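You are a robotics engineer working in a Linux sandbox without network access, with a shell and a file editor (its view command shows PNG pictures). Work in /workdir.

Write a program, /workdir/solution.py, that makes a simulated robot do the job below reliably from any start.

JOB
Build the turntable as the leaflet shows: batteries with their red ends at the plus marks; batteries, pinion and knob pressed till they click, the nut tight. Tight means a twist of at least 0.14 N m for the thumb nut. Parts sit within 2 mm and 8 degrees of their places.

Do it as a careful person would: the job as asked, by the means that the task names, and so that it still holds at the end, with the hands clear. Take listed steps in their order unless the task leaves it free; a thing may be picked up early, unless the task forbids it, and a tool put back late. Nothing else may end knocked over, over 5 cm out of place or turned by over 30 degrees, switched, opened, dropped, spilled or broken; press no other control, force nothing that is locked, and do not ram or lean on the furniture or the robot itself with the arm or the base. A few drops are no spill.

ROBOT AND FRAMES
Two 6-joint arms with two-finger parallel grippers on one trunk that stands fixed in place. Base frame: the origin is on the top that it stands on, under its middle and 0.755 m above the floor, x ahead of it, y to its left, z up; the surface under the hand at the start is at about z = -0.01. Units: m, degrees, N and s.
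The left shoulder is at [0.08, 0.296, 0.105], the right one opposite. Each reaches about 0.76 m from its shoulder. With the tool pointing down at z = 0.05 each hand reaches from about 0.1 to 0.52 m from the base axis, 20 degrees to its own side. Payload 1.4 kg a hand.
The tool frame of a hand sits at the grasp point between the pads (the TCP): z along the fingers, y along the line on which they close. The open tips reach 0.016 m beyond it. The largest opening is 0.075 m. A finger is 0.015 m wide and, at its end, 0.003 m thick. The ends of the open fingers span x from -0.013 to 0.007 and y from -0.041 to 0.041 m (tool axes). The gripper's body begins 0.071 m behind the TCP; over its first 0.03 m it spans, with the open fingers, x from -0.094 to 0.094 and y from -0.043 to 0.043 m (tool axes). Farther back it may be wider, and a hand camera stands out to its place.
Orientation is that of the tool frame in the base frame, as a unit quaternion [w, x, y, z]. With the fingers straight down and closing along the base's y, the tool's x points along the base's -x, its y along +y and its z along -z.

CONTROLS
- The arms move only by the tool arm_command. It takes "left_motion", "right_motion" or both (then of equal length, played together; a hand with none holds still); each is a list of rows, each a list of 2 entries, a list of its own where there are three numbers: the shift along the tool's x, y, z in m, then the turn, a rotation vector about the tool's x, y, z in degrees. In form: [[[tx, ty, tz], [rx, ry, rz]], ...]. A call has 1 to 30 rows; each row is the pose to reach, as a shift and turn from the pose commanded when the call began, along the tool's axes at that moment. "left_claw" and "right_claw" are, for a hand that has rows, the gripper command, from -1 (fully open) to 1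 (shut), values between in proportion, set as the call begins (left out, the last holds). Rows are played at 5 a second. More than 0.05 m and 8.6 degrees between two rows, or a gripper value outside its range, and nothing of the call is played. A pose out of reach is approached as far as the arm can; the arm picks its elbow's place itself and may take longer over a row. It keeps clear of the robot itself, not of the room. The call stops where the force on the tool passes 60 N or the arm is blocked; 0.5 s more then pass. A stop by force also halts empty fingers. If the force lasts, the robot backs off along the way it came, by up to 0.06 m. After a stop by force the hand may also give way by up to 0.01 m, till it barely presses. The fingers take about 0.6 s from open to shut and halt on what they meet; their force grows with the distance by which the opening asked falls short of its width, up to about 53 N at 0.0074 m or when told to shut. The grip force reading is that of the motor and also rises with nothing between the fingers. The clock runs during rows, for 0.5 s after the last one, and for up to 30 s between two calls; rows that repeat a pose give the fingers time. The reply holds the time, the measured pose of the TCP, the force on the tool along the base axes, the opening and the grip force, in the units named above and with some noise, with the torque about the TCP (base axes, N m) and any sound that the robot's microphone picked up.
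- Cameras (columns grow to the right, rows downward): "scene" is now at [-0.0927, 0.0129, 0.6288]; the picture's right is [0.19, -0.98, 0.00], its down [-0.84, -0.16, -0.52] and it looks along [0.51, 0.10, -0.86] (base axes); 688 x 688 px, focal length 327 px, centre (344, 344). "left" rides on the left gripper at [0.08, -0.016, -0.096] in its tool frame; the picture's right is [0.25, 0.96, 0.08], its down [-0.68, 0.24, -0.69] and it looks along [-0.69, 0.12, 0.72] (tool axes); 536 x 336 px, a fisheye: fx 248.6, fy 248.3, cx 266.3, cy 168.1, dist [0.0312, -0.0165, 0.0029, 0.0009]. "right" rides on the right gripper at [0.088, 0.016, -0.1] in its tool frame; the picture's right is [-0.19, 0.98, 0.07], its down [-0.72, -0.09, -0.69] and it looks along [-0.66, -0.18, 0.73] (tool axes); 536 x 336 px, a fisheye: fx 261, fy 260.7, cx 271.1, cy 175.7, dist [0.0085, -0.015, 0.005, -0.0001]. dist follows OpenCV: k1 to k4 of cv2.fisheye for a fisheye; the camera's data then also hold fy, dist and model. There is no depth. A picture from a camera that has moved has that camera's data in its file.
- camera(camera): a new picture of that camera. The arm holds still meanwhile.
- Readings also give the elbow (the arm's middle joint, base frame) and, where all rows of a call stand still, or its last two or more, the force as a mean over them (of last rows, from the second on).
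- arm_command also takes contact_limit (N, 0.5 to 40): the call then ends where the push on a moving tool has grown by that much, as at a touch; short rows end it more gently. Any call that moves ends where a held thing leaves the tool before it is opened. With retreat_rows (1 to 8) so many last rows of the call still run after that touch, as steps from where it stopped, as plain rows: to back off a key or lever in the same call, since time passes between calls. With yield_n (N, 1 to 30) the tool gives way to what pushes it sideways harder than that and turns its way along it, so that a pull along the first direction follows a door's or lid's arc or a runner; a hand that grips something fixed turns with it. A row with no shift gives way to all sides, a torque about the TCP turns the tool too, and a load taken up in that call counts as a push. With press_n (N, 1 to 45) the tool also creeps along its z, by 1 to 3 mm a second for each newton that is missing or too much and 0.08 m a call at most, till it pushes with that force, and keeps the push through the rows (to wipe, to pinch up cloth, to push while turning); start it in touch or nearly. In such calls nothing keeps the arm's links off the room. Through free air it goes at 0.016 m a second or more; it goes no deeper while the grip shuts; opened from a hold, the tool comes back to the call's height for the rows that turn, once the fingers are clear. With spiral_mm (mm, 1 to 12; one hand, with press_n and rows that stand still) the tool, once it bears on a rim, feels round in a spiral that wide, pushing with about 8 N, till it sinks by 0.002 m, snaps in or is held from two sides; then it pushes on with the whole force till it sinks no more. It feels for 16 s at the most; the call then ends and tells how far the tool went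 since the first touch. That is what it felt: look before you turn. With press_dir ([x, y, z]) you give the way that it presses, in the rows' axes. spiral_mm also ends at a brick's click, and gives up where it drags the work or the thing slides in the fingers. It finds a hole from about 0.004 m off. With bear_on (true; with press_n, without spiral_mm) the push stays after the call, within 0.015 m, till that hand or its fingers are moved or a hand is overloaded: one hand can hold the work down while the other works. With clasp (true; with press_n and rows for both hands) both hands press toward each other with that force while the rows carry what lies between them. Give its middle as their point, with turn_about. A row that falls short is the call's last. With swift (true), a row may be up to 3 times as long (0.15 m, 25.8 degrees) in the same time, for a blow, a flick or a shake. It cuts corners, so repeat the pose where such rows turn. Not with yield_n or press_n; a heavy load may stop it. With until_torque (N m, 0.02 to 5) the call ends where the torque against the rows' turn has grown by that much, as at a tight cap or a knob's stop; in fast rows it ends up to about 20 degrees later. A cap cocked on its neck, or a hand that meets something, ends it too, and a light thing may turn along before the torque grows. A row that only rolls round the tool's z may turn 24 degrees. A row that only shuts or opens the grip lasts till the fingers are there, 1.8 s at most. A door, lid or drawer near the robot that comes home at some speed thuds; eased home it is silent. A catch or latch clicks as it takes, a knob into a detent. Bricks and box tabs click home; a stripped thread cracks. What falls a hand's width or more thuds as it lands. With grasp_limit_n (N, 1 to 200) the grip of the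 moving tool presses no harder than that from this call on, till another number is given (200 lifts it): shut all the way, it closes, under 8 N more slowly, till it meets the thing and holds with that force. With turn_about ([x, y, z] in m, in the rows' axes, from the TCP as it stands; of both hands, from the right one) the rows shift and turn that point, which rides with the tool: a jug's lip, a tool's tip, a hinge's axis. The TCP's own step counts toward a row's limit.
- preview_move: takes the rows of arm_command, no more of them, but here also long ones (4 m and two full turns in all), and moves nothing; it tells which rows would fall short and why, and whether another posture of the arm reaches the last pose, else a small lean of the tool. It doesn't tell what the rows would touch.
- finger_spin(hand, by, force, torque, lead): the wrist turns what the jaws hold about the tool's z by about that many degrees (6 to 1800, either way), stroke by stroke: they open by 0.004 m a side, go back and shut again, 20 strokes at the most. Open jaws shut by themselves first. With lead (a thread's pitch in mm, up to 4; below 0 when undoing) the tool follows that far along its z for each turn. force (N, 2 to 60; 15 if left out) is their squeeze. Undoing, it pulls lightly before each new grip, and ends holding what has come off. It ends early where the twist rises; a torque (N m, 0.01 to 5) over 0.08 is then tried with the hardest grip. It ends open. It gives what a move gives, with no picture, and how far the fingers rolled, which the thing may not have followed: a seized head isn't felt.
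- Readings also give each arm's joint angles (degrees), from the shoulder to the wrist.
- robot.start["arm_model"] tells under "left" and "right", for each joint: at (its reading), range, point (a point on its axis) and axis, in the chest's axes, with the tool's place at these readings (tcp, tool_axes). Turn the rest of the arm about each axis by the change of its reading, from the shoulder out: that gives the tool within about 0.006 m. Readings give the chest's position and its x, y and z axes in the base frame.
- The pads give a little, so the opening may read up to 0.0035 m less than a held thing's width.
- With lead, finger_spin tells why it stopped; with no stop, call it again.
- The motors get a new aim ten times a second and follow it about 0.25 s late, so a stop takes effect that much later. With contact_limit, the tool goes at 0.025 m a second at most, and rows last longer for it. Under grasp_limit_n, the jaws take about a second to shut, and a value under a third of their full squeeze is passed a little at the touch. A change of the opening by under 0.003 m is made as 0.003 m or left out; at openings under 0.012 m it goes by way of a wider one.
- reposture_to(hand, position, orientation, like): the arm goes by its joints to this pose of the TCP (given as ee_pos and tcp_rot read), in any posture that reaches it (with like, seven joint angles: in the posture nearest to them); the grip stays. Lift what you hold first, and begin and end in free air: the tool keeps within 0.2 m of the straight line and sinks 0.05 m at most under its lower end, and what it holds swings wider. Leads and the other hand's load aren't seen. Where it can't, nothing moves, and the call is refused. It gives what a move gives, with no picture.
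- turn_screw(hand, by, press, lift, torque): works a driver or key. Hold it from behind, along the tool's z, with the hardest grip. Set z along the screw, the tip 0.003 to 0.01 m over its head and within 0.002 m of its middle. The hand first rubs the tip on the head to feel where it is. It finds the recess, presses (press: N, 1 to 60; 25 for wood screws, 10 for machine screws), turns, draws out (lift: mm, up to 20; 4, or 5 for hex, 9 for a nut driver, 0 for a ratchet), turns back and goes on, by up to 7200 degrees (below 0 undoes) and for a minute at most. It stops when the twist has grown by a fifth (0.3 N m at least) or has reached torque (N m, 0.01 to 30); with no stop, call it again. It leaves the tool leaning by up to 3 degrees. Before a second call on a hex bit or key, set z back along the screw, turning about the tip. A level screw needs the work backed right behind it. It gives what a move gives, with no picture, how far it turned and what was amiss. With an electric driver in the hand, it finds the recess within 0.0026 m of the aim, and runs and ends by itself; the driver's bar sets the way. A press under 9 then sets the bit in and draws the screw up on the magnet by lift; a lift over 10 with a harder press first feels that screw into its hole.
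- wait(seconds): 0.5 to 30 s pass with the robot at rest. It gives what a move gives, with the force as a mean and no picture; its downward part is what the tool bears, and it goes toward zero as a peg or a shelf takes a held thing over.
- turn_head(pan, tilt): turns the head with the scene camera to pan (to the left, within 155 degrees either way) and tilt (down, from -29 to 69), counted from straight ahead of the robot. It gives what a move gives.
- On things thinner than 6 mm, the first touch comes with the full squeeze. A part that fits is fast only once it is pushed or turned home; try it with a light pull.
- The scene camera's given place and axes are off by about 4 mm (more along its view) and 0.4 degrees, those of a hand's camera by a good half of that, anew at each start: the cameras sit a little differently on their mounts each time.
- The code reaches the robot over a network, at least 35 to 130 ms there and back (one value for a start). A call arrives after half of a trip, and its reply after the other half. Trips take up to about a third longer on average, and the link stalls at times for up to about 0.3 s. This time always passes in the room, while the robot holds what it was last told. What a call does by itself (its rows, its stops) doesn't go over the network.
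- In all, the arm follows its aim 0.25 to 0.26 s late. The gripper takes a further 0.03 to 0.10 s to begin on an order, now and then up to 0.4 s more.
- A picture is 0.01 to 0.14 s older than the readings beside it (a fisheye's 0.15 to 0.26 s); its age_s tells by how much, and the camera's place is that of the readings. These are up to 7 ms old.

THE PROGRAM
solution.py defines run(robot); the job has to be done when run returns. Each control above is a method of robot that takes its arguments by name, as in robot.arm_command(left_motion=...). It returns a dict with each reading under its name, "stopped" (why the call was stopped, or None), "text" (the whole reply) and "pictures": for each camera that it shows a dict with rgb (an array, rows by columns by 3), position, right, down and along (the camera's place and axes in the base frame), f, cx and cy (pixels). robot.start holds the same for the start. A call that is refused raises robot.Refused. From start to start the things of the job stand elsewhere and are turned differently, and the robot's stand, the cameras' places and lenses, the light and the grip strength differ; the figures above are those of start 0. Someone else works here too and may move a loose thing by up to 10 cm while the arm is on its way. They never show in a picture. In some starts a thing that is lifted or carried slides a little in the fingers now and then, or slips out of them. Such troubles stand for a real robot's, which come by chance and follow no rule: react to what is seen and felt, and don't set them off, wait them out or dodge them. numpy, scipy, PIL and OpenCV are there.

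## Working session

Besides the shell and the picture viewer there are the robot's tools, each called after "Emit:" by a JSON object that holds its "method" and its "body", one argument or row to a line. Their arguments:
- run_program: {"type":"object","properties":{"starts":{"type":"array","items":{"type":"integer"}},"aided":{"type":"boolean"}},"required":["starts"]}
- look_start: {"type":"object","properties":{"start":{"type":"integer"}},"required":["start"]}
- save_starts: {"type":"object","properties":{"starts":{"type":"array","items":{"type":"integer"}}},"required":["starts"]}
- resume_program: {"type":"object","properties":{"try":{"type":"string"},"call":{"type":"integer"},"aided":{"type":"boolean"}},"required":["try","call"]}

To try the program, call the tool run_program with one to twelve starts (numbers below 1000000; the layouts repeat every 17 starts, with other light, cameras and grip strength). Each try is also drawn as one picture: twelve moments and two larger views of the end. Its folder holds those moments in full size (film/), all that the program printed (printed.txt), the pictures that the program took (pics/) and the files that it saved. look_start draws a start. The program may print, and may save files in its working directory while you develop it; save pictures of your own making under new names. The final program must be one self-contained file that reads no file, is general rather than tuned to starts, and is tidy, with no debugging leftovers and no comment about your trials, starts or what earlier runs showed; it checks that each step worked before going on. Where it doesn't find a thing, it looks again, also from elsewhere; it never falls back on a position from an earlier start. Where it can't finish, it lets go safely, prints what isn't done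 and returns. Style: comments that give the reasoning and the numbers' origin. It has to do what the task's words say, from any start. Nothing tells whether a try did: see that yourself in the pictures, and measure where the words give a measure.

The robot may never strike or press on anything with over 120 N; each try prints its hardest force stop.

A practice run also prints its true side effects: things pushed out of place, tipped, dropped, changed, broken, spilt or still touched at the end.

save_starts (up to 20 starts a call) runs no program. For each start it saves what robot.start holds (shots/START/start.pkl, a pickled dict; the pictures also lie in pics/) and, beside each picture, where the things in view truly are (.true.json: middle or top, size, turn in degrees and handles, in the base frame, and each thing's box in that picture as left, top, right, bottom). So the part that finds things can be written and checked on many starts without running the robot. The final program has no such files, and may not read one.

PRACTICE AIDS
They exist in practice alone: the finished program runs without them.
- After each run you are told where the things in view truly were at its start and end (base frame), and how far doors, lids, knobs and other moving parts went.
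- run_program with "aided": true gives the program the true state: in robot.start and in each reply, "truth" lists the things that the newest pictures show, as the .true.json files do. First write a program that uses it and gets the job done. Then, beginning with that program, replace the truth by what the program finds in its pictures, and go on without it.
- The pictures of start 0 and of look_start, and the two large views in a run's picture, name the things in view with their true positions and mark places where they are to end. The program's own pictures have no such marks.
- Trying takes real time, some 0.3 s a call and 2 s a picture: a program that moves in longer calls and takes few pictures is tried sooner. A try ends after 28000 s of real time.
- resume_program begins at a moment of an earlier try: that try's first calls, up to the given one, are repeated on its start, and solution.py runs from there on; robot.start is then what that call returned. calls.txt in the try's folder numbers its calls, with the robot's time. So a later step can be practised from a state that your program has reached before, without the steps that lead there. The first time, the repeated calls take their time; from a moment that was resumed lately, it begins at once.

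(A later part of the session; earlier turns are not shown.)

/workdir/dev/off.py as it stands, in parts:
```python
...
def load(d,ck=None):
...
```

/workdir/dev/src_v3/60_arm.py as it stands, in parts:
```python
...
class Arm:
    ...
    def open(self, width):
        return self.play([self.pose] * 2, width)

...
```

```bash
cd /workdir && cat dev/lib.py dev/hook.py dev/odd dev/tr dev/lg dev/pic.py dev/tp.py dev/ends.py dev/ed.py dev/fat dev/stub; cat src/10_geom.py
```

```text
# dev access to the sources as one namespace
import glob,os,sys,pickle,time,json
os.environ.setdefault('OPENBLAS_NUM_THREADS','1')
for _f in sorted(glob.glob('/workdir/src/*.py'))+['/workdir/dev/hook.py']: exec(compile(open(_f).read(),_f,'exec'))
campose=camera_pose;readpose=read_pose
def spy(robot,n=0):
    global SPY
    SPY=Spy(robot,n);return SPY
def shots(f):
    f=open(f,'rb');out=[]
    while True:
        try: out.append(pickle.load(f))
        except Exception: return out
def save(f,rgb):
    if rgb.dtype!=np.uint8: rgb=np.clip(rgb*255,0,255).astype(np.uint8)
    cv2.imwrite(f,rgb[...,::-1] if rgb.ndim==3 else rgb)
def draw(pic,items,size=420,pad=14,box=None,text=None,both=False):
    """items: list of pixel arrays"""
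    allp=np.vstack(items) if box is None else np.array(box,float)
    if not len(allp): allp=np.array([[0,0],[536,336]])
    c=(allp.min(0)+allp.max(0))/2;h=(allp.max(0)-allp.min(0)).max()/2+pad;k=size/(2*h)
    M=np.array([[k,0,size/2-k*c[0]],[0,k,size/2-k*c[1]]])
    im=np.clip(cv2.warpAffine(pic.smooth,M,(size,size),flags=cv2.INTER_CUBIC)*255,0,255).astype(np.uint8);raw=im.copy()
    for px,col in zip(items,[(0,255,0),(255,0,255),(0,255,255),(255,255,0)]*9):
        for p in px: cv2.circle(im,tuple(((p*k+M[:,2])*16).astype(int).tolist()),12,col,-1,cv2.LINE_AA,4)
    if text: cv2.putText(im,text,(3,14),0,.45,(255,255,0),1)
    return np.hstack([raw,im]) if both else im
def tile(ims,cols):
    ims=list(ims)
    while len(ims)%cols: ims.append(np.zeros_like(ims[0]))
    return np.vstack([np.hstack(ims[k:k+cols]) for k in range(0,len(ims),cols)])
# dev harness: logging, call counting, checkpoints
import sys,pickle,time,os
np.set_printoptions(precision=2,suppress=True,linewidth=220)
_KNOWN=('t:','left_','right_','chest','left joints','right joints','head pan')
class Spy:
    def __init__(s,robot,n=0):
        s.r=robot;s.start=robot.start;s.Refused=robot.Refused;s.n=n;s.truth=robot.start.get('truth');s.log=open('log.txt','w',buffering=1);s.t=0;s.last=robot.start;s.shots=open('shots.pk','wb')
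    def __getattr__(s,name):
        f=getattr(s.r,name)
        def call(**kw):
            d=f(**kw);s.n+=1
            if name=='camera':
                s.truth=d.get('truth');p=dict(d['pictures'][kw['camera']]);p.update(cam=kw['camera'],n=s.n,truth=s.truth,read={k:v for k,v in s.last.items() if k not in('pictures','truth','text')});pickle.dump(p,s.shots);s.shots.flush()
                print(f'  #{s.n} camera {kw["camera"]}',file=s.log);return d
            if name=='preview_move': print(f'  #{s.n} preview',d['text'].replace('\n',' | ')[:300],file=s.log);return d
            s.last=d;s.t=d['t']
            side=kw.get('hand') or ('right' if 'right_motion' in kw else 'left');rows=kw.get(side+'_motion')
            o={k.replace(side+'_',''):(round(v,2) if isinstance(v,float) else np.round(v,2).tolist() if isinstance(v,list) else v) for k,v in kw.items() if 'motion' not in k}
            extra=' | '.join(l for l in d['text'].split('\n') if l and not l.startswith(_KNOWN) and not l.startswith('truth'))
            print(f'  #{s.n} t{d["t"]} {side[0]} {name if not rows else len(rows)}',np.round(np.array(rows[-1][0])*1e3,1) if rows else '',o or '','->',np.array(d[side+'_ee_pos'])*1e3,'F',d[side+'_wrist_force'],'w',round(d[side+'_gripper_width']*1e3,1),d[side+'_gripper_force'],d['stopped'] or '',extra[:400],file=s.log)
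            return d
        return call
def log(*a): print(*a,file=SPY.log)
def true_pose_of(t,kind):
    if kind is BATTERY: return shift(*t['centre'])@turn(z=t['yaw'])@turn(y=90)@shift(z=-.025)
    h={'motor':32,'pinion':12,'blue gear':14,'yellow gear':14,'red gear':17.5,'ball post':45.5,'platter':22,'speed knob':16,'thumb nut':15}[kind.name]
    return shift(*t['centre'])@turn(z=t['yaw'])@shift(z=-h/2e3)
def overlay(name,pic,bodies,others=(),centre=None,half=70,size=560):
    pts=[Outline(pic,b[0],b[1],[*others,*[c for c in bodies if c is not b]]).pixels for b in bodies]
    c=pic.pixels(np.array(centre));k=size/(2*half);M=np.array([[k,0,size/2-k*c[0]],[0,k,size/2-k*c[1]]])
    im=np.clip(cv2.warpAffine(pic.smooth,M,(size,size),flags=cv2.INTER_CUBIC)*255,0,255).astype(np.uint8)
    for px,col in zip(pts,[(0,255,0),(255,0,255),(0,255,255),(255,255,0)]*9):
        for p in px: cv2.circle(im,tuple(((p*k+M[:,2])*16).astype(int).tolist()),12,col,-1,cv2.LINE_AA,4)
    im=np.ascontiguousarray(im[::-1,::-1]);cv2.putText(im,f'{SPY.n} {name}',(3,14),0,.5,(255,255,0),1)
    cv2.imwrite(f'o{SPY.n:04d}_{name.replace(" ","_")}.jpg',im[...,::-1])
def checkpoint(tag,job):
    for a in job.arms: a.robot=None
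    pickle.dump(job,open(f'ck{SPY.n}.pkl','wb'))
    for a in job.arms: a.robot=SPY
    log('CHECKPOINT',tag,SPY.n,'t',SPY.t,'cpu',round(time.process_time()),time.strftime('%H:%M:%S'))
    if len(job.seats)<=OPT.get('left',-1): raise Halt('enough')
OPT={}
class Halt(Exception): pass
def on_trouble():
    OPT['troubles']=OPT.get('troubles',99)-1
    if OPT['troubles']<0: raise Halt('troubles')
def show(name,room,part,pose,pic):
    h=room.housing
    overlay(name+' '+part.kind.name,pic,[(part.kind.solids,pose)]+([(h.kind.solids,h.pose)] if length(pose[:2,3]-h.pose[:2,3])<.14 else []),[pic.hand,*[b for b in room.beside(part) if b[0] is not h.kind.solids]],apply(pose,part.kind.middle),240 if part.kind is PLATTER else 70)
def truth_of(room,part):
    c=[t for t in SPY.truth or [] if t['name']==part.kind.name]
    if c:
        t=min(c,key=lambda t:length(t['centre']-part.middle));h=[t for t in SPY.truth if t['name']=='turntable housing'];rel=''
        if h and length(np.array(t['centre'][:2])-h[0]['centre'][:2])<.15:
            y=heading(room.housing.pose[:3,0]);rel=apply(inverse(shift(*h[0]['centre'][:2],h[0]['foot_top_z'][0])@turn(z=y)),[*t['centre'][:2],t['foot_top_z'][0]])*1e3
        log('TRUTH',t['name'],t['centre'],t['yaw'],t['tilt'],'belief-true',((part.middle-t['centre'])*1e3).round(1),'foot in housing',rel)
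def dev_run(robot,ck=None,**opt):
    import traceback
    OPT.update(opt)
    try:
        if ck:
            r=spy(robot,int(ck.split('ck')[-1][:-4]));job=pickle.load(open('/workdir/runs/'+ck,'rb'))
            for a in job.arms: a.robot=r;a.note(r.start)
            if 'fix' in opt: opt['fix'](job)
        else:
            job=Job(spy(robot));job.prepare()
        job.build();log('BUILT');print('built')
        for a in job.arms: a.park()
    except Exception as e:
        log(traceback.format_exc());print('ended',repr(e))
KINDS_BY_NAME={k.name:k for k in list(globals().values()) if isinstance(k,Kind)}
def _kind(n): return KINDS_BY_NAME[n]
Kind.__reduce__=lambda s:(_kind,(s.name,)) if KINDS_BY_NAME[s.name] is s else (Kind,(s.name,s.solids,s.width,s.top,s.depth))

def _block_state(s,d):
    s.__dict__.update(d);s.bounds=np.r_[s.planes,np.c_[np.eye(3),-s.high],np.c_[-np.eye(3),s.low]]
Block.__setstate__=_block_state
Tube.mirrors=Block.mirrors=False
_ki=Kind.__init__;Kind.__init__=lambda s,*a:_ki(s,*a[:5]);Room.missed=[];Room.failed=[]
#!/bin/bash
# only the unusual legs of runs
python /workdir/dev/sm.py "$@" | sed 's/NOTE refit [0-9. ]*//g' | grep -v "^[a-z ]* #[0-9]* m\.[5-9][0-9]* m\.[5-9][0-9]* g rel[0-3]\.[0-9] \(P[1-3] \(low[-0-9.]* \)\{1,3\}\(<snap F[0-9.]*> \)\?SEAT-\?[01]\.[0-9]/0\.[5-9][0-9]*\|down[-0-9.]* m\.[5-9][0-9]*\) load" | cut -c1-${W:-210}
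#!/bin/bash
# tr run k before after : log round the k-th trouble
f=/workdir/runs/$1/log.txt; n=$(grep -n "^TROUBLE" $f | sed -n "$2p" | cut -d: -f1)
head -$((n-1)) $f | grep -v "camera\|preview\|^way 1\|^search\|^housing" | tail -$3 | sed 's/  */ /g;s/\[ /[/g' | cut -c1-${W:-200}
tail -n +$n $f | grep -v "camera\|preview\|^way 1\|^search\|^housing" | head -$((1+$4)) | sed 's/  */ /g;s/\[ /[/g' | cut -c1-${W:-200}
#!/bin/bash
# lg run from to [width]
awk -v a=$2 -v b=$3 '/^  #[0-9]+ /{n=substr($1,2)+0} n>=a&&n<=b' /workdir/runs/$1/log.txt | grep -v "camera\|^way 1\|^search" | sed 's/  */ /g;s/\[ /[/g' | cut -c1-${4:-170}
# pic.py run n1 n2 ... : raw pictures tiled
import sys;sys.path.insert(0,'/workdir/dev')
from lib import *
S=shots('/workdir/runs/'+sys.argv[1]+'/shots.pk');want=list(map(int,sys.argv[2:]));ims=[]
for n in want:
    s=min(S,key=lambda s:abs(s['n']-n));im=np.ascontiguousarray(s['rgb'][::-1,::-1]);im=cv2.resize(im,None,fx=1.5,fy=1.5,interpolation=cv2.INTER_CUBIC);cv2.putText(im,str(s['n']),(5,20),0,.7,(255,255,0),2);ims.append(im)
save('/tmp/a.png',tile(ims,2))
import sys;sys.path.insert(0,'/workdir/dev')
from off import *
for d in sys.argv[1:]:
    f=sorted(glob.glob(f'/workdir/runs/{d}/ck*.pkl'),key=lambda f:int(f.split('ck')[-1][:-4]))[0] if 'ck' not in d else '/workdir/runs/'+d
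    job=pickle.load(open(f,'rb'));room=job.room;arms=job.arms;t0=time.time();o=[];N=[0]
    for a in arms:
        a.reading=a.links.reading(a.rest)
        def spare(t,w,a=a,sp=Space(a)): N[0]+=1;return min(16,sp.arm_gaps(t,w)[0]*1e3+8)
        a.spare=spare
    for seat in job.seats:
        s=seat.kind.name[:4].upper()
        for i in range(4):
            t1=time.time()
            try: g=next_leg(room,arms,seat)
            except Trouble as e: s+=' FAIL';part=room.loose(seat.kind)[0];s+=str((part.middle*1e3).round());break
            part=g.part;t=g.tool;w=g.opening;c=Space(g.arm,part).cost(t,w);r=ground_rises(room,t,w)
            s+=f' {g.arm.side[0]}{angle_between(t[:3,2],-part.pose[:3,2]):.0f}'+(f'(c{c:.0f} t{angle_between(t[:3,2],-UP):.0f} r{np.degrees(np.arcsin(t[2,1])):.0f} w{w:.0f} g{r:.0f})' if c>2 or t[2,2]>-.99 or r>.5 else '')+(f'[{time.time()-t1:.0f}s]' if time.time()-t1>4 else '')
            if g.stop is None: break
            part.pose=g.stop
        part.seat=seat.pose;room.place(room.housing,room.housing.pose)
        if s[4:] not in(' l0',' l90'): o.append(s)
    print(d,int(d.split('/')[0].split('start')[1])%17,round(time.time()-t0),N,'; '.join(o),flush=True)
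import sys,re;sys.path.insert(0,'/workdir/dev')
from off import *
def events():
  for f in sorted(glob.glob('/workdir/runs/0[345]*/log.txt')):
    d=f[:-8]
    if int(d.split('/')[-1][:3])<39: continue
    L=open(f).read().split('\n');ev=[]
    for i,l in enumerate(L):
        if l.startswith('FIND'): last=l;cams=[]
        if ' camera ' in l and 'last' in dir(): cams.append(int(l.split()[0][1:]))
        if l.startswith('ends'): ev.append((last,cams[-2:],l))
    if not ev: continue
    cks=sorted(glob.glob(d+'/ck*.pkl'),key=lambda f:int(f.split('ck')[-1][:-4]))
    if not cks: continue
    job=pickle.load(open(cks[0],'rb'));A={a.side:a for a in job.arms};S={s['n']:s for s in shots(d+'/shots.pk')}
    for last,cams,l in ev:
        kind=POST if 'post' in last else KNOB;v=[float(x) for x in re.findall(r'-?\d+\.\d*',last.split('[',1)[1])]
        p=Part(kind,shift(*np.array(v[:3])*MM)@swing(UP,unit(np.array(v[3:])))@shift(*-kind.middle))
        room=job.room;room.parts=[q for q in room.parts if q.kind.name in('board','feet','housing')]
        yield d.split('/')[-1],room,p,[A[S[n]['cam']].develop(S[n],75) for n in cams],re.findall(r'\((-?\d\.\d\d)',l)
if __name__=='__main__':
    E=list(events());pickle.dump(E,open('/tmp/ends.pkl','wb'));ims=[]
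    for d,room,p,P,m in E:
        for v,k in zip(P,m):
            f=sight(room,p,v,p.spread(4,2,4,6),slide=10);o=Outline(v,p.kind.solids,f.pose)
            ims.append(draw(v,[o.pixels[::3]],160,pad=8,text=f'{d[:3]}.{d[9:]} {k}')[:, :])
    save('/tmp/a.png',tile(ims,8));print(len(E))
def sub(f,a,b):
    f=f if '/' in f else [g for g in __import__('glob').glob('/workdir/src/*.py') if f in g][0]
    s=open(f).read();assert a in s,(f,a);open(f,'w').write(s.replace(a,b))
def between(f,a,b,new):
    f=f if '/' in f else [g for g in __import__('glob').glob('/workdir/src/*.py') if f in g][0]
    s=open(f).read();i=s.index(a);j=s.index(b,i+1) if b else len(s);open(f,'w').write(s[:i]+new+s[j:])
#!/bin/bash
# self-contained build with the logging harness
cd /workdir; (for f in src/*.py; do cat $f; echo; done; sed 's/^Kind.__reduce__.*//;s/^_ki=.*//' dev/hook.py; cat <<'P'
import types
_m=types.ModuleType('lib');sys.modules['lib']=_m
for _k,_v in list(globals().items()):
    if isinstance(_v,(type,types.FunctionType)) and _v.__module__==Job.__module__: _v.__module__='lib' if _v is not Job else _v.__module__;setattr(_m,_k,_v)
Job.__module__='lib'
Kind.__reduce__=lambda s:(_kind,(s.name,)) if KINDS_BY_NAME[s.name] is s else (Kind,(s.name,s.solids,s.width,s.top,s.depth))
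def spy(robot,n=0):
    global SPY
    SPY=Spy(robot,n);return SPY
P
echo "def run(robot): dev_run(robot,$1)") > solution.py
#!/bin/bash
# stub "args for dev_run"
printf "import sys;sys.path.insert(0,'/workdir/dev');import lib\ndef run(robot): lib.dev_run(robot,$1)\n" > /workdir/solution.py

# ----------------------------------------------------------------------------
# Poses are 4 x 4 matrices; lengths are in m and angles in degrees.
# ----------------------------------------------------------------------------

def shift(x=0.0, y=0.0, z=0.0):
    pose = np.eye(4)
    pose[:3, 3] = x, y, z
    return pose


def turn(x=0.0, y=0.0, z=0.0):
    """The turn by the rotation vector (x, y, z)."""
    pose = np.eye(4)
    pose[:3, :3] = cv2.Rodrigues(np.radians([x, y, z], dtype=float))[0]
    return pose


def inverse(pose):
    out = np.eye(4)
    out[:3, :3] = pose[:3, :3].T
    out[:3, 3] = -pose[:3, 3] @ pose[:3, :3]
    return out


def apply(pose, points):
    return np.asarray(points) @ pose[:3, :3].T + pose[:3, 3]


def placed(pose, position):
    """The same orientation at another position."""
    out = pose.copy()
    out[:3, 3] = position
    return out


def about(point, rotation):
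    """The rotation, made about a point instead of the origin."""
    return placed(rotation, point - apply(rotation, point))


def nudged(pose, step):
    """The pose shifted by step[:3] (mm) and turned by step[3:], in its own axes."""
    return pose @ placed(turn(*step[3:]), np.asarray(step[:3]) * MM)


def difference(pose, other):
    """The step for nudged() that leads from pose to other."""
    step = inverse(pose) @ other
    return np.r_[step[:3, 3] / MM, Rotation.from_matrix(step[:3, :3]).as_rotvec(degrees=True)]


def length(vectors):
    return np.sqrt(np.einsum("...i,...i", vectors, vectors))


def unit(vectors):
    return vectors / np.maximum(length(vectors), 1e-12)[..., None]


def heading(vector):
    return np.degrees(np.arctan2(vector[1], vector[0]))


def angle_between(a, b):
    return np.degrees(np.arctan2(length(np.cross(a, b)), np.dot(a, b)))


def swing(a, b):
    """The shortest turn that takes direction a to direction b."""
    axis = np.cross(a, b)
    if length(axis) < 1e-9:
        axis = np.cross(a, [0.6, 0.8, 0.0])
    return turn(*unit(axis) * angle_between(a, b))


def wobble(deviations, pose):
    """The covariance of a step of this pose, if the outer frame takes steps with these standard deviations."""
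    moves = np.array([100 * difference(pose, nudged(np.eye(4), step / 100) @ pose) for step in np.diag(deviations)])
    return moves.T @ moves


def spread(xy, z, tilt, spin, pose=np.eye(4), centre=(0, 0, 0)):
    """The same for steps along the outer axes, with the turns made about a point of the pose."""
    return wobble([xy, xy, z, tilt, tilt, spin], shift(*-apply(pose, centre)) @ pose)
```

```bash
cd /workdir && dev/odd 050_start80 | cut -c1-220 | tail -30; echo ======; dev/odd 050_start75 | cut -c1-220 | tail -50
```

```text
== 050_start80
ball post 0 0.52; ball post 1 0.7; ends0.4/-0.2 motor 1 0.64;
battery #221 m.91 m.76 g g rel1.5 down0.7 m.94 load0.91
motor #293 m.76 m.78 g g rel0.9 P1 low-0.4 SEAT0.1/0.91 load0.69 hous0.75
red gear #437 m.67 m.0 TROUBLE the red gear isn't where it was
ball post #636 m.84 m.8 g rel15.6 down4.2 m.83 load0.86
thumb nut #836 m.74 m.74 g g g TROUBLE the hand doesn't get down to the thumb nut
thumb nut #871 TROUBLE the thumb nut is out of both hands' reach
thumb nut #885 TROUBLE the thumb nut is out of both hands' reach
thumb nut #898 TROUBLE the thumb nut is out of both hands' reach
thumb nut #911 TROUBLE the thumb nut is out of both hands' reach Traceback (most recent call last): Traceback (most recent call last):
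CHECKPOINT thumb nut 911 t 1434.3 cpu 288 08:12:44
======
== 050_start75
ball post 0 0.52; ball post 1 0.43; ball post 2 0.38; ball post 3 0.43; ball post 4 0.35; ball post 5 0.4; ball post 6 0.4; ball post 7 0.37; ball post 8 0.42; ends-0.0/0.0
battery #267 m.73 m.7 g g g TROUBLE the hand doesn't get down to the battery
battery #323 m.81 m.91 g rel4.3 P1 low5.8 <snap F20.2> SEAT0.5/0.86 load0.71 hous0.77
battery #429 m.72 m.62 g g g rel1.0 TROUBLE stopped in row 5 (right hand): the held thing left the tool; the commanded pose is load0.92
battery #472 m.87 m.83 g g g rel1.0 down2.5 m.92 load0.86
motor #580 m.8 m.58 g g g rel0.2 P1 low-0.3 SEAT0.1/0.93 load0.74 hous0.74
ball post #919 m.38 OOR#936 TROUBLE a pose was out of reach
ball post #936 m.39 OOR#963 TROUBLE a pose was out of reach OOR#964
ball post #964 m.42 OOR#988 TROUBLE a pose was out of reach
ball post #988 TROUBLE a move was refused: row 9 steps farther than a row can; nothing moved Traceback (most recent call last): Traceback (most recent call last):
CHECKPOINT ball post 988 t 1661.4 cpu 465 08:16:15
```

```bash
cd /workdir && dev/lg 050_start80 836 886 230 | cut -c1-230 | head -70; cat runs/050_start80/*.txt | grep -i "nut" | grep -v "^plan\|search\|FIND" | head -8 | cut -c1-300
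```

```text
housing [-0.02 0.68 -0.15 -0.08 0.07 0.04] 0.69 388
SEAT speed knob [0.1 -0.42 0.32] [0.15 -0.14 0. ] 0.93 44
CHECKPOINT thumb nut 836 t 1291.4 cpu 257 08:10:27
plan thumb nut [116.7 -358.25 3.41] 1 inf []
 #837 t1301.0 l 16 [240.4 200.1 -41.2] -> [217.6 423.7 152. ] F [-1.0, -0.8, 0.7] w 24.6 0.1 
 #838 t1302.1 r 2 [-0.3 -2. -1.7] {'claw': -0.1} -> [258.4 -301.1 152.5] F [-0.8, 0.1, -0.3] w 40.8 0.1 
 #839 preview right hand would fall short: row 6, 8, 10, 11, 12, 13, 14, 15, 16, 17, 18, 19, 20 (row 6: the arm would meet the robot's body; short by 0.009 m and 0.0 degrees; no clear posture reaches the last pose from here; it do
 #840 preview right hand would fall short: row 11, 12, 13, 14, 15, 16, 17, 18, 19, 20 (row 11: the arm would meet the robot's body; short by 0.009 m and 0.0 degrees; no clear posture reaches the last pose from here; it does with t
 #841 preview right hand would fall short: row 3, 4, 5, 6, 7, 8, 9, 10, 11, 12, 13, 14, 15, 16, 17, 18, 19, 20 (row 3: the arm would meet the robot's body; short by 0.018 m and 0.0 degrees; no clear posture reaches the last pose f
 #842 preview right hand would fall short: row 3, 4, 5, 6, 7, 8, 9, 10, 11, 12, 13, 14, 15, 16, 17, 18, 19, 20 (row 3: the arm would meet the robot's body; short by 0.024 m and 0.0 degrees; no clear posture reaches the last pose f
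 #843 preview right hand would fall short: row 10, 12, 14, 15, 16, 17, 18, 19, 20 (row 10: the arm would meet the robot's body; short by 0.004 m and 0.0 degrees; no clear posture reaches the last pose from here; it does with the t
 #844 preview right hand would fall short: row 8, 10, 12, 14, 15, 16, 17, 18, 19, 20 (row 8: the arm would meet the robot's body; short by 0.008 m and 0.0 degrees; no clear posture reaches the last pose from here; it does with the
 #845 preview right hand would fall short: row 13, 15, 16, 17, 18, 19, 20 (row 13: the arm would meet the robot's body; short by 0.008 m and 0.0 degrees; no clear posture reaches the last pose from here; it does with the tool turn
 #846 preview right hand would fall short: row 3, 4, 5, 6, 7, 8, 9, 10, 11, 12, 13, 14, 15, 16, 17, 18, 19, 20 (row 3: the arm would meet the robot's body; short by 0.016 m and 0.0 degrees; no clear posture reaches the last pose f
 #847 preview right hand would fall short: row 3, 4, 5, 6, 7, 8, 9, 10, 11, 12, 13, 14, 15, 16, 17, 18, 19, 20 (row 3: the arm would meet the robot's body; short by 0.009 m and 0.0 degrees; no clear posture reaches the last pose f
 #848 preview right hand would fall short: row 6, 7, 8, 9, 10, 11, 12, 13, 14, 15, 16, 17, 18, 19, 20 (row 6: the arm would meet the robot's body; short by 0.007 m and 0.0 degrees; no clear posture reaches the last pose from here;
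 #849 preview right hand would fall short: row 3, 4, 5, 6, 7, 8, 9, 10, 11, 12, 13, 14, 15, 16, 17, 18, 19, 20 (row 3: the arm would meet the robot's body; short by 0.025 m and 0.0 degrees; no clear posture reaches the last pose f
 #850 preview right hand would fall short: row 5, 7, 9, 10, 11, 12, 13, 14, 15, 16, 17, 18, 19, 20 (row 5: the arm would meet the robot's body; short by 0.012 m and 0.0 degrees; no clear posture reaches the last pose from here; it
plan thumb nut [116.7 -358.25 3.41] 1.3 18.3 [[117.0, -358.0, -4.0], (1, 30.0, 13.0), [140.0, -70.0, -9.0], (0, 0.0, 10.0), [268.0, 190.0, 77.0]]
first grasp 9.4 z [-0.52 -0.02 -0.85] y [-0.32 0.93 0.17] 41
 #851 t1308.7 r 12 [115. -76.7 71.6] {'claw': -0.1} -> [146.3 -380.5 87.7] F [1.1, 0.7, 0.5] w 40.8 0.0 
loose thumb nut [1.79 2.89 -5.07] [-0.34 0.58 -0.01] 0.82 40 mark 0.74
 #853 t1310.0 r 2 [-11. 10.1 27.5] -> [133.9 -370.2 60.3] F [-0.3, -1.2, 0.7] w 40.8 0.1 
loose thumb nut [1.18 1.21 -1.2 ] [1.18 0.79 -0.04] 0.8 45 mark 0.74
 #855 t1311.3 r 3 [-12.2 10.8 25.1] -> [125.3 -358.4 34.7] F [0.3, -0.2, -0.3] w 40.8 0.1 
 #856 t1312.3 r 2 [-5.7 -0.4 9.5] -> [124.3 -357.1 26.8] F [-0.4, -0.2, 3.3] w 40.6 0.0 
 #857 t1313.4 r 2 [-3.9 -1.2 5.8] -> [122.3 -357.9 26.5] F [1.9, 0.0, 7.2] w 40.6 0.1 
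at grasp [4.73 2.03 -3.94 -0.06 1.63 0.31] 1.1
 #859 t1314.5 r 2 [3.2 0.1 -8.8] -> [124.1 -357. 27.2] F [1.9, 1.3, -0.4] w 40.8 0.0 
 #860 t1315.5 r 2 [4.3 -0.1 -7.4] -> [125.3 -357.5 32. ] F [-0.2, -0.8, -0.5] w 40.8 0.0 
 #861 t1316.6 r 2 [2.4 -0.1 -2.8] -> [126.8 -358.9 35.3] F [0.4, -0.2, -0.3] w 40.8 0.1 
 #862 t1317.6 r 2 [-4.4 -0.2 10.3] -> [124.2 -358. 26.8] F [0.4, 0.5, 2.6] w 40.6 0.1 
 #863 t1318.6 r 2 [-3.7 -1.1 5.2] -> [123.1 -358.8 26.9] F [1.4, -0.1, 4.9] w 40.4 0.1 
at grasp [4.37 1.5 -4.79 -0.04 0.95 0.34] 1.1
 #865 t1319.8 r 2 [3.4 0.7 -8. ] -> [124.3 -359.3 28.2] F [0.2, 0.5, -0.9] w 40.8 0.1 
 #866 t1320.8 r 2 [3.5 1.3 -6.5] -> [126.2 -358.5 33.9] F [-0.3, 0.7, -1.1] w 40.8 0.1 
 #867 t1321.8 r 2 [2.2 0.2 -0.7] -> [125.4 -358.8 35.6] F [2.1, -0.1, -1.0] w 40.8 0.0 
 #868 t1322.8 r 2 [-5.1 -1.4 9.8] -> [124.5 -358.6 27.3] F [0.2, -0.2, 1.6] w 40.6 0.0 
 #869 t1323.8 r 2 [-3.4 -1.2 5.8] -> [123.1 -359.6 26.7] F [1.3, 0.3, 6.2] w 40.6 0.0 
at grasp [4.44 0.5 -4.35 0.19 1.53 0.01] 1.1
TROUBLE the hand doesn't get down to the thumb nut
 #871 t1325.4 r 4 [17.3 -7.6 -39.8] -> [134.7 -369.7 58.5] F [0.2, 0.6, -1.4] w 40.8 0.1 
CHECKPOINT thumb nut 871 t 1325.4 cpu 265 08:11:15
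plan thumb nut [120. -355.57 -1.8 ] 1 inf []
plan thumb nut [120. -355.57 -1.8 ] 1.3 inf []
plan thumb nut [120. -355.57 -1.8 ] 3 inf []
TROUBLE the thumb nut is out of both hands' reach
 #872 t1329.4 r 4 [17.7 -4.1 -38.2] -> [146.2 -378.6 98.5] F [2.0, -1.5, 1.0] w 40.8 0.1 
 #873 t1332.8 r 12 [-90.6 34.8 -109.6] -> [258.1 -300.9 152. ] F [-0.7, 0.5, 0.1] w 40.8 0.1 
 #874 t1340.6 l 27 [356.8 -386.5 52.9] {'claw': -1.0} -> [189.3 -103. 129.5] F [0.7, -0.5, 0.6] w 74.8 0.1 
 #876 t1348.2 l 29 [414.1 -114.7 -307.6] -> [217. 422.5 151.4] F [0.4, 0.6, -0.6] w 74.8 0.0 
 #877 t1351.9 r 14 [48.7 -21. 22.7] {'claw': -1.0} -> [211.4 -323.5 131.3] F [1.6, 0.8, 1.4] w 74.8 0.1 
 #879 t1356.0 r 14 [-21.3 -42.9 -30.2] -> [256.2 -301. 151. ] F [-0.7, 0.0, -1.8] w 74.8 0.1 
 #880 t1364.1 l 30 [356. -404.4 50.6] {'claw': -1.0} -> [200. -115.1 122.4] F [-0.6, -0.7, 1.2] w 74.8 0.0 
 #882 t1366.3 l 6 [-44.8 -43. 1.2] {'claw': -1.0} -> [139.2 -112.5 118.5] F [-0.3, 2.2, -0.8] w 74.8 0.0 
 #884 t1368.0 l 4 [10.1 49.9 -9.7] {'claw': -1.0} -> [187.9 -119.7 118. ] F [1.1, -2.2, 0.9] w 74.8 0.0 
FIND thumb nut 0 0.87 [117.82 -357.21 -2.52] [-0.09 -0.01 1. ]
CHECKPOINT thumb nut 885 t 1368.0 cpu 274 08:11:50
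plan thumb nut [117.82 -357.21 -2.52] 1 inf []
plan thumb nut [117.82 -357.21 -2.52] 1.3 inf []
plan thumb nut [117.82 -357.21 -2.52] 3 inf []
TROUBLE the thumb nut is out of both hands' reach
 #886 t1372.3 l 4 [-22.7 12.1 -30.7] -> [187.2 -119.7 155.3] F [-1.5, 3.6, -2.6] w 74.8 0.1 
CHECKPOINT thumb nut 836 t 1291.4 cpu 257 08:10:27
loose thumb nut [ 1.79  2.89 -5.07] [-0.34  0.58 -0.01] 0.82 40 mark 0.74
loose thumb nut [ 1.18  1.21 -1.2 ] [ 1.18  0.79 -0.04] 0.8 45 mark 0.74
TROUBLE the hand doesn't get down to the thumb nut
CHECKPOINT thumb nut 871 t 1325.4 cpu 265 08:11:15
TROUBLE the thumb nut is out of both hands' reach
CHECKPOINT thumb nut 885 t 1368.0 cpu 274 08:11:50
TROUBLE the thumb nut is out of both hands' reach
```

```bash
cd /workdir && grep "FIND ball" runs/050_start75/log.txt; ls runs/050_start75 | head -20; ls runs | tail -60 | tr '\n' ' '; ls shots | tr '\n' ' '
```

```text
FIND ball post 0 0.92 [170.39 486.63  26.59] [ 0.02 -0.02  1.  ]
FIND ball post 0 0.9 [169.59 448.76  25.23] [ 0.   -0.03  1.  ]
FIND ball post 0 0.77 [119.26 631.1   28.95] [ 0.02 -0.04  1.  ]
FIND ball post 0 0.52 [148.43 236.55  20.03] [0.01 0.04 1.  ]
FIND ball post 1 0.43 [143.48 484.85  24.86] [-0.06 -0.11  0.99]
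FIND ball post 2 0.38 [483.29 343.04   7.59] [-0.14  0.99  0.  ]
FIND ball post 3 0.43 [ 29.23 403.79  -0.13] [-1.   -0.02 -0.03]
FIND ball post 4 0.35 [ 21.19 392.85   1.92] [-0.05  0.99 -0.12]
FIND ball post 5 0.4 [ 20.38 393.31   0.74] [-0.07  0.99 -0.12]
FIND ball post 6 0.4 [ 20.38 393.31   0.74] [-0.07  0.99 -0.12]
FIND ball post 7 0.37 [ 20.28 392.98   0.62] [-0.07  0.99 -0.11]
FIND ball post 8 0.42 [ 34.83 404.13   3.58] [-1.    0.    0.03]
calls.txt
ck267.pkl
ck291.pkl
ck323.pkl
ck363.pkl
ck392.pkl
ck429.pkl
ck472.pkl
ck513.pkl
ck551.pkl
ck580.pkl
ck628.pkl
ck655.pkl
ck692.pkl
ck725.pkl
ck761.pkl
ck807.pkl
ck844.pkl
ck882.pkl
ck919.pkl
030_start20 030_start23 030_start26 030_start34 030_start4 030_start47 030_start7 031_start12 032_start1 032_start15 033_start1 033_start15 034_start1 034_start15 035_start1 035_start15 035_start3 035_start5 036_start1 037_start1 038_start1 039_start0 039_start12 039_start13 039_start15 039_start24 039_start3 039_start31 039_start43 040_start24 041_start43 042_start29 042_start38 042_start41 042_start48 042_start51 042_start64 043_start29 044_start29 045_start29 046_start38 047_start45 047_start46 047_start49 047_start52 047_start55 047_start56 047_start57 047_start58 047_start77 049_start46 050_start62 050_start63 050_start65 050_start66 050_start72 050_start74 050_start75 050_start80 050_start81 0 1 1000 1001 106 11 114 115 12 123 13 131 132 14 148 149 15 18 20 23 26 3 34 4 47 5 500013 6 63 7 72 80 81 89 9 97 
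```

```bash
cd /workdir && python - <<'P'
import json,glob
for f in glob.glob('shots/7/**/*.true.json',recursive=True):
    d=json.load(open(f))
    L=d if isinstance(d,list) else d.get('things',d)
    print(f)
    for t in L:
        if 'post' in t['name']: print(t['name'],t.get('centre'),t.get('tilt'))
P
for r in runs/0[345]*_start{7,24,41,58,75}; do echo $r; grep "FIND ball" $r/log.txt | head -9; done; sed -n 1,12p runs/050_start75/printed.txt; ls runs/050_start75 | grep -v "^ck\|^o0"
```

```text
shots/7/pics/000_scene.true.json
ball post [0.17, 0.446, 0.025] 0
ball post [0.149, 0.238, 0.025] 0
ball post [0.172, 0.485, 0.025] 0
ball post [0.121, 0.629, 0.025] 0
shots/7/pics/000_right.true.json
ball post [0.17, 0.446, 0.025] 0
ball post [0.149, 0.238, 0.025] 0
ball post [0.172, 0.485, 0.025] 0
ball post [0.121, 0.629, 0.025] 0
shots/7/pics/000_left.true.json
ball post [0.17, 0.446, 0.025] 0
ball post [0.149, 0.238, 0.025] 0
ball post [0.172, 0.485, 0.025] 0
ball post [0.121, 0.629, 0.025] 0
runs/030_start7
runs/039_start24
FIND ball post 0 0.67 [167.83 448.41  25.16] [-0.01 -0.02  1.  ]
FIND ball post 0 0.85 [169.99 489.19  24.02] [ 0.01 -0.02  1.  ]
FIND ball post 0 0.67 [148.82 239.86  22.31] [-0.   -0.01  1.  ]
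FIND ball post 0 0.53 [374.4  224.45   9.3 ] [ 0.13 -0.99  0.01]
FIND ball post 1 0.53 [374.77 218.85   9.21] [ 0.09 -1.   -0.  ]
runs/040_start24
runs/042_start41
FIND ball post 0 0.78 [115.35 631.25  30.96] [ 0.04 -0.04  1.  ]
FIND ball post 0 0.86 [170.73 487.65  25.99] [ 0.01 -0.04  1.  ]
FIND ball post 0 0.87 [169.36 447.78  24.33] [-0.   -0.03  1.  ]
FIND ball post 0 0.6 [149.24 238.19  22.58] [-0.   -0.01  1.  ]
FIND ball post 1 0.79 [149.55 237.64  23.09] [-0.    0.01  1.  ]
runs/047_start58
FIND ball post 0 0.82 [169.05 447.73  25.78] [-0.   -0.02  1.  ]
FIND ball post 0 0.85 [169.55 489.02  24.91] [ 0.01 -0.03  1.  ]
FIND ball post 0 0.72 [116.09 630.79  28.01] [ 0.03 -0.04  1.  ]
FIND ball post 0 0.46 [167.92 448.24  28.62] [-0.03 -0.06  1.  ]
FIND ball post 1 0.41 [ 399.98 -222.19   10.47] [ 0.33  0.94 -0.01]
FIND ball post 2 0.35 [ 208.85 -316.87   23.95] [0.   0.02 1.  ]
FIND ball post 3 0.73 [150.04 237.33  23.29] [ 0.   -0.01  1.  ]
runs/050_start75
FIND ball post 0 0.92 [170.39 486.63  26.59] [ 0.02 -0.02  1.  ]
FIND ball post 0 0.9 [169.59 448.76  25.23] [ 0.   -0.03  1.  ]
FIND ball post 0 0.77 [119.26 631.1   28.95] [ 0.02 -0.04  1.  ]
FIND ball post 0 0.52 [148.43 236.55  20.03] [0.01 0.04 1.  ]
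FIND ball post 1 0.43 [143.48 484.85  24.86] [-0.06 -0.11  0.99]
FIND ball post 2 0.38 [483.29 343.04   7.59] [-0.14  0.99  0.  ]
FIND ball post 3 0.43 [ 29.23 403.79  -0.13] [-1.   -0.02 -0.03]
FIND ball post 4 0.35 [ 21.19 392.85   1.92] [-0.05  0.99 -0.12]
FIND ball post 5 0.4 [ 20.38 393.31   0.74] [-0.07  0.99 -0.12]
Trying again, as the hand doesn't get down to the battery.
Trying again, as stopped in row 5 (right hand): the held thing left the tool; the commanded pose is now the measured one.
Trying again, as a pose was out of reach.
Trying again, as a pose was out of reach.
Trying again, as a pose was out of reach.
Trying again, as a move was refused: row 9 steps farther than a row can; nothing moved.
ended Halt('troubles')
calls.txt
film
film.png
log.txt
pics
printed.txt
shots.pk
solution.py
```

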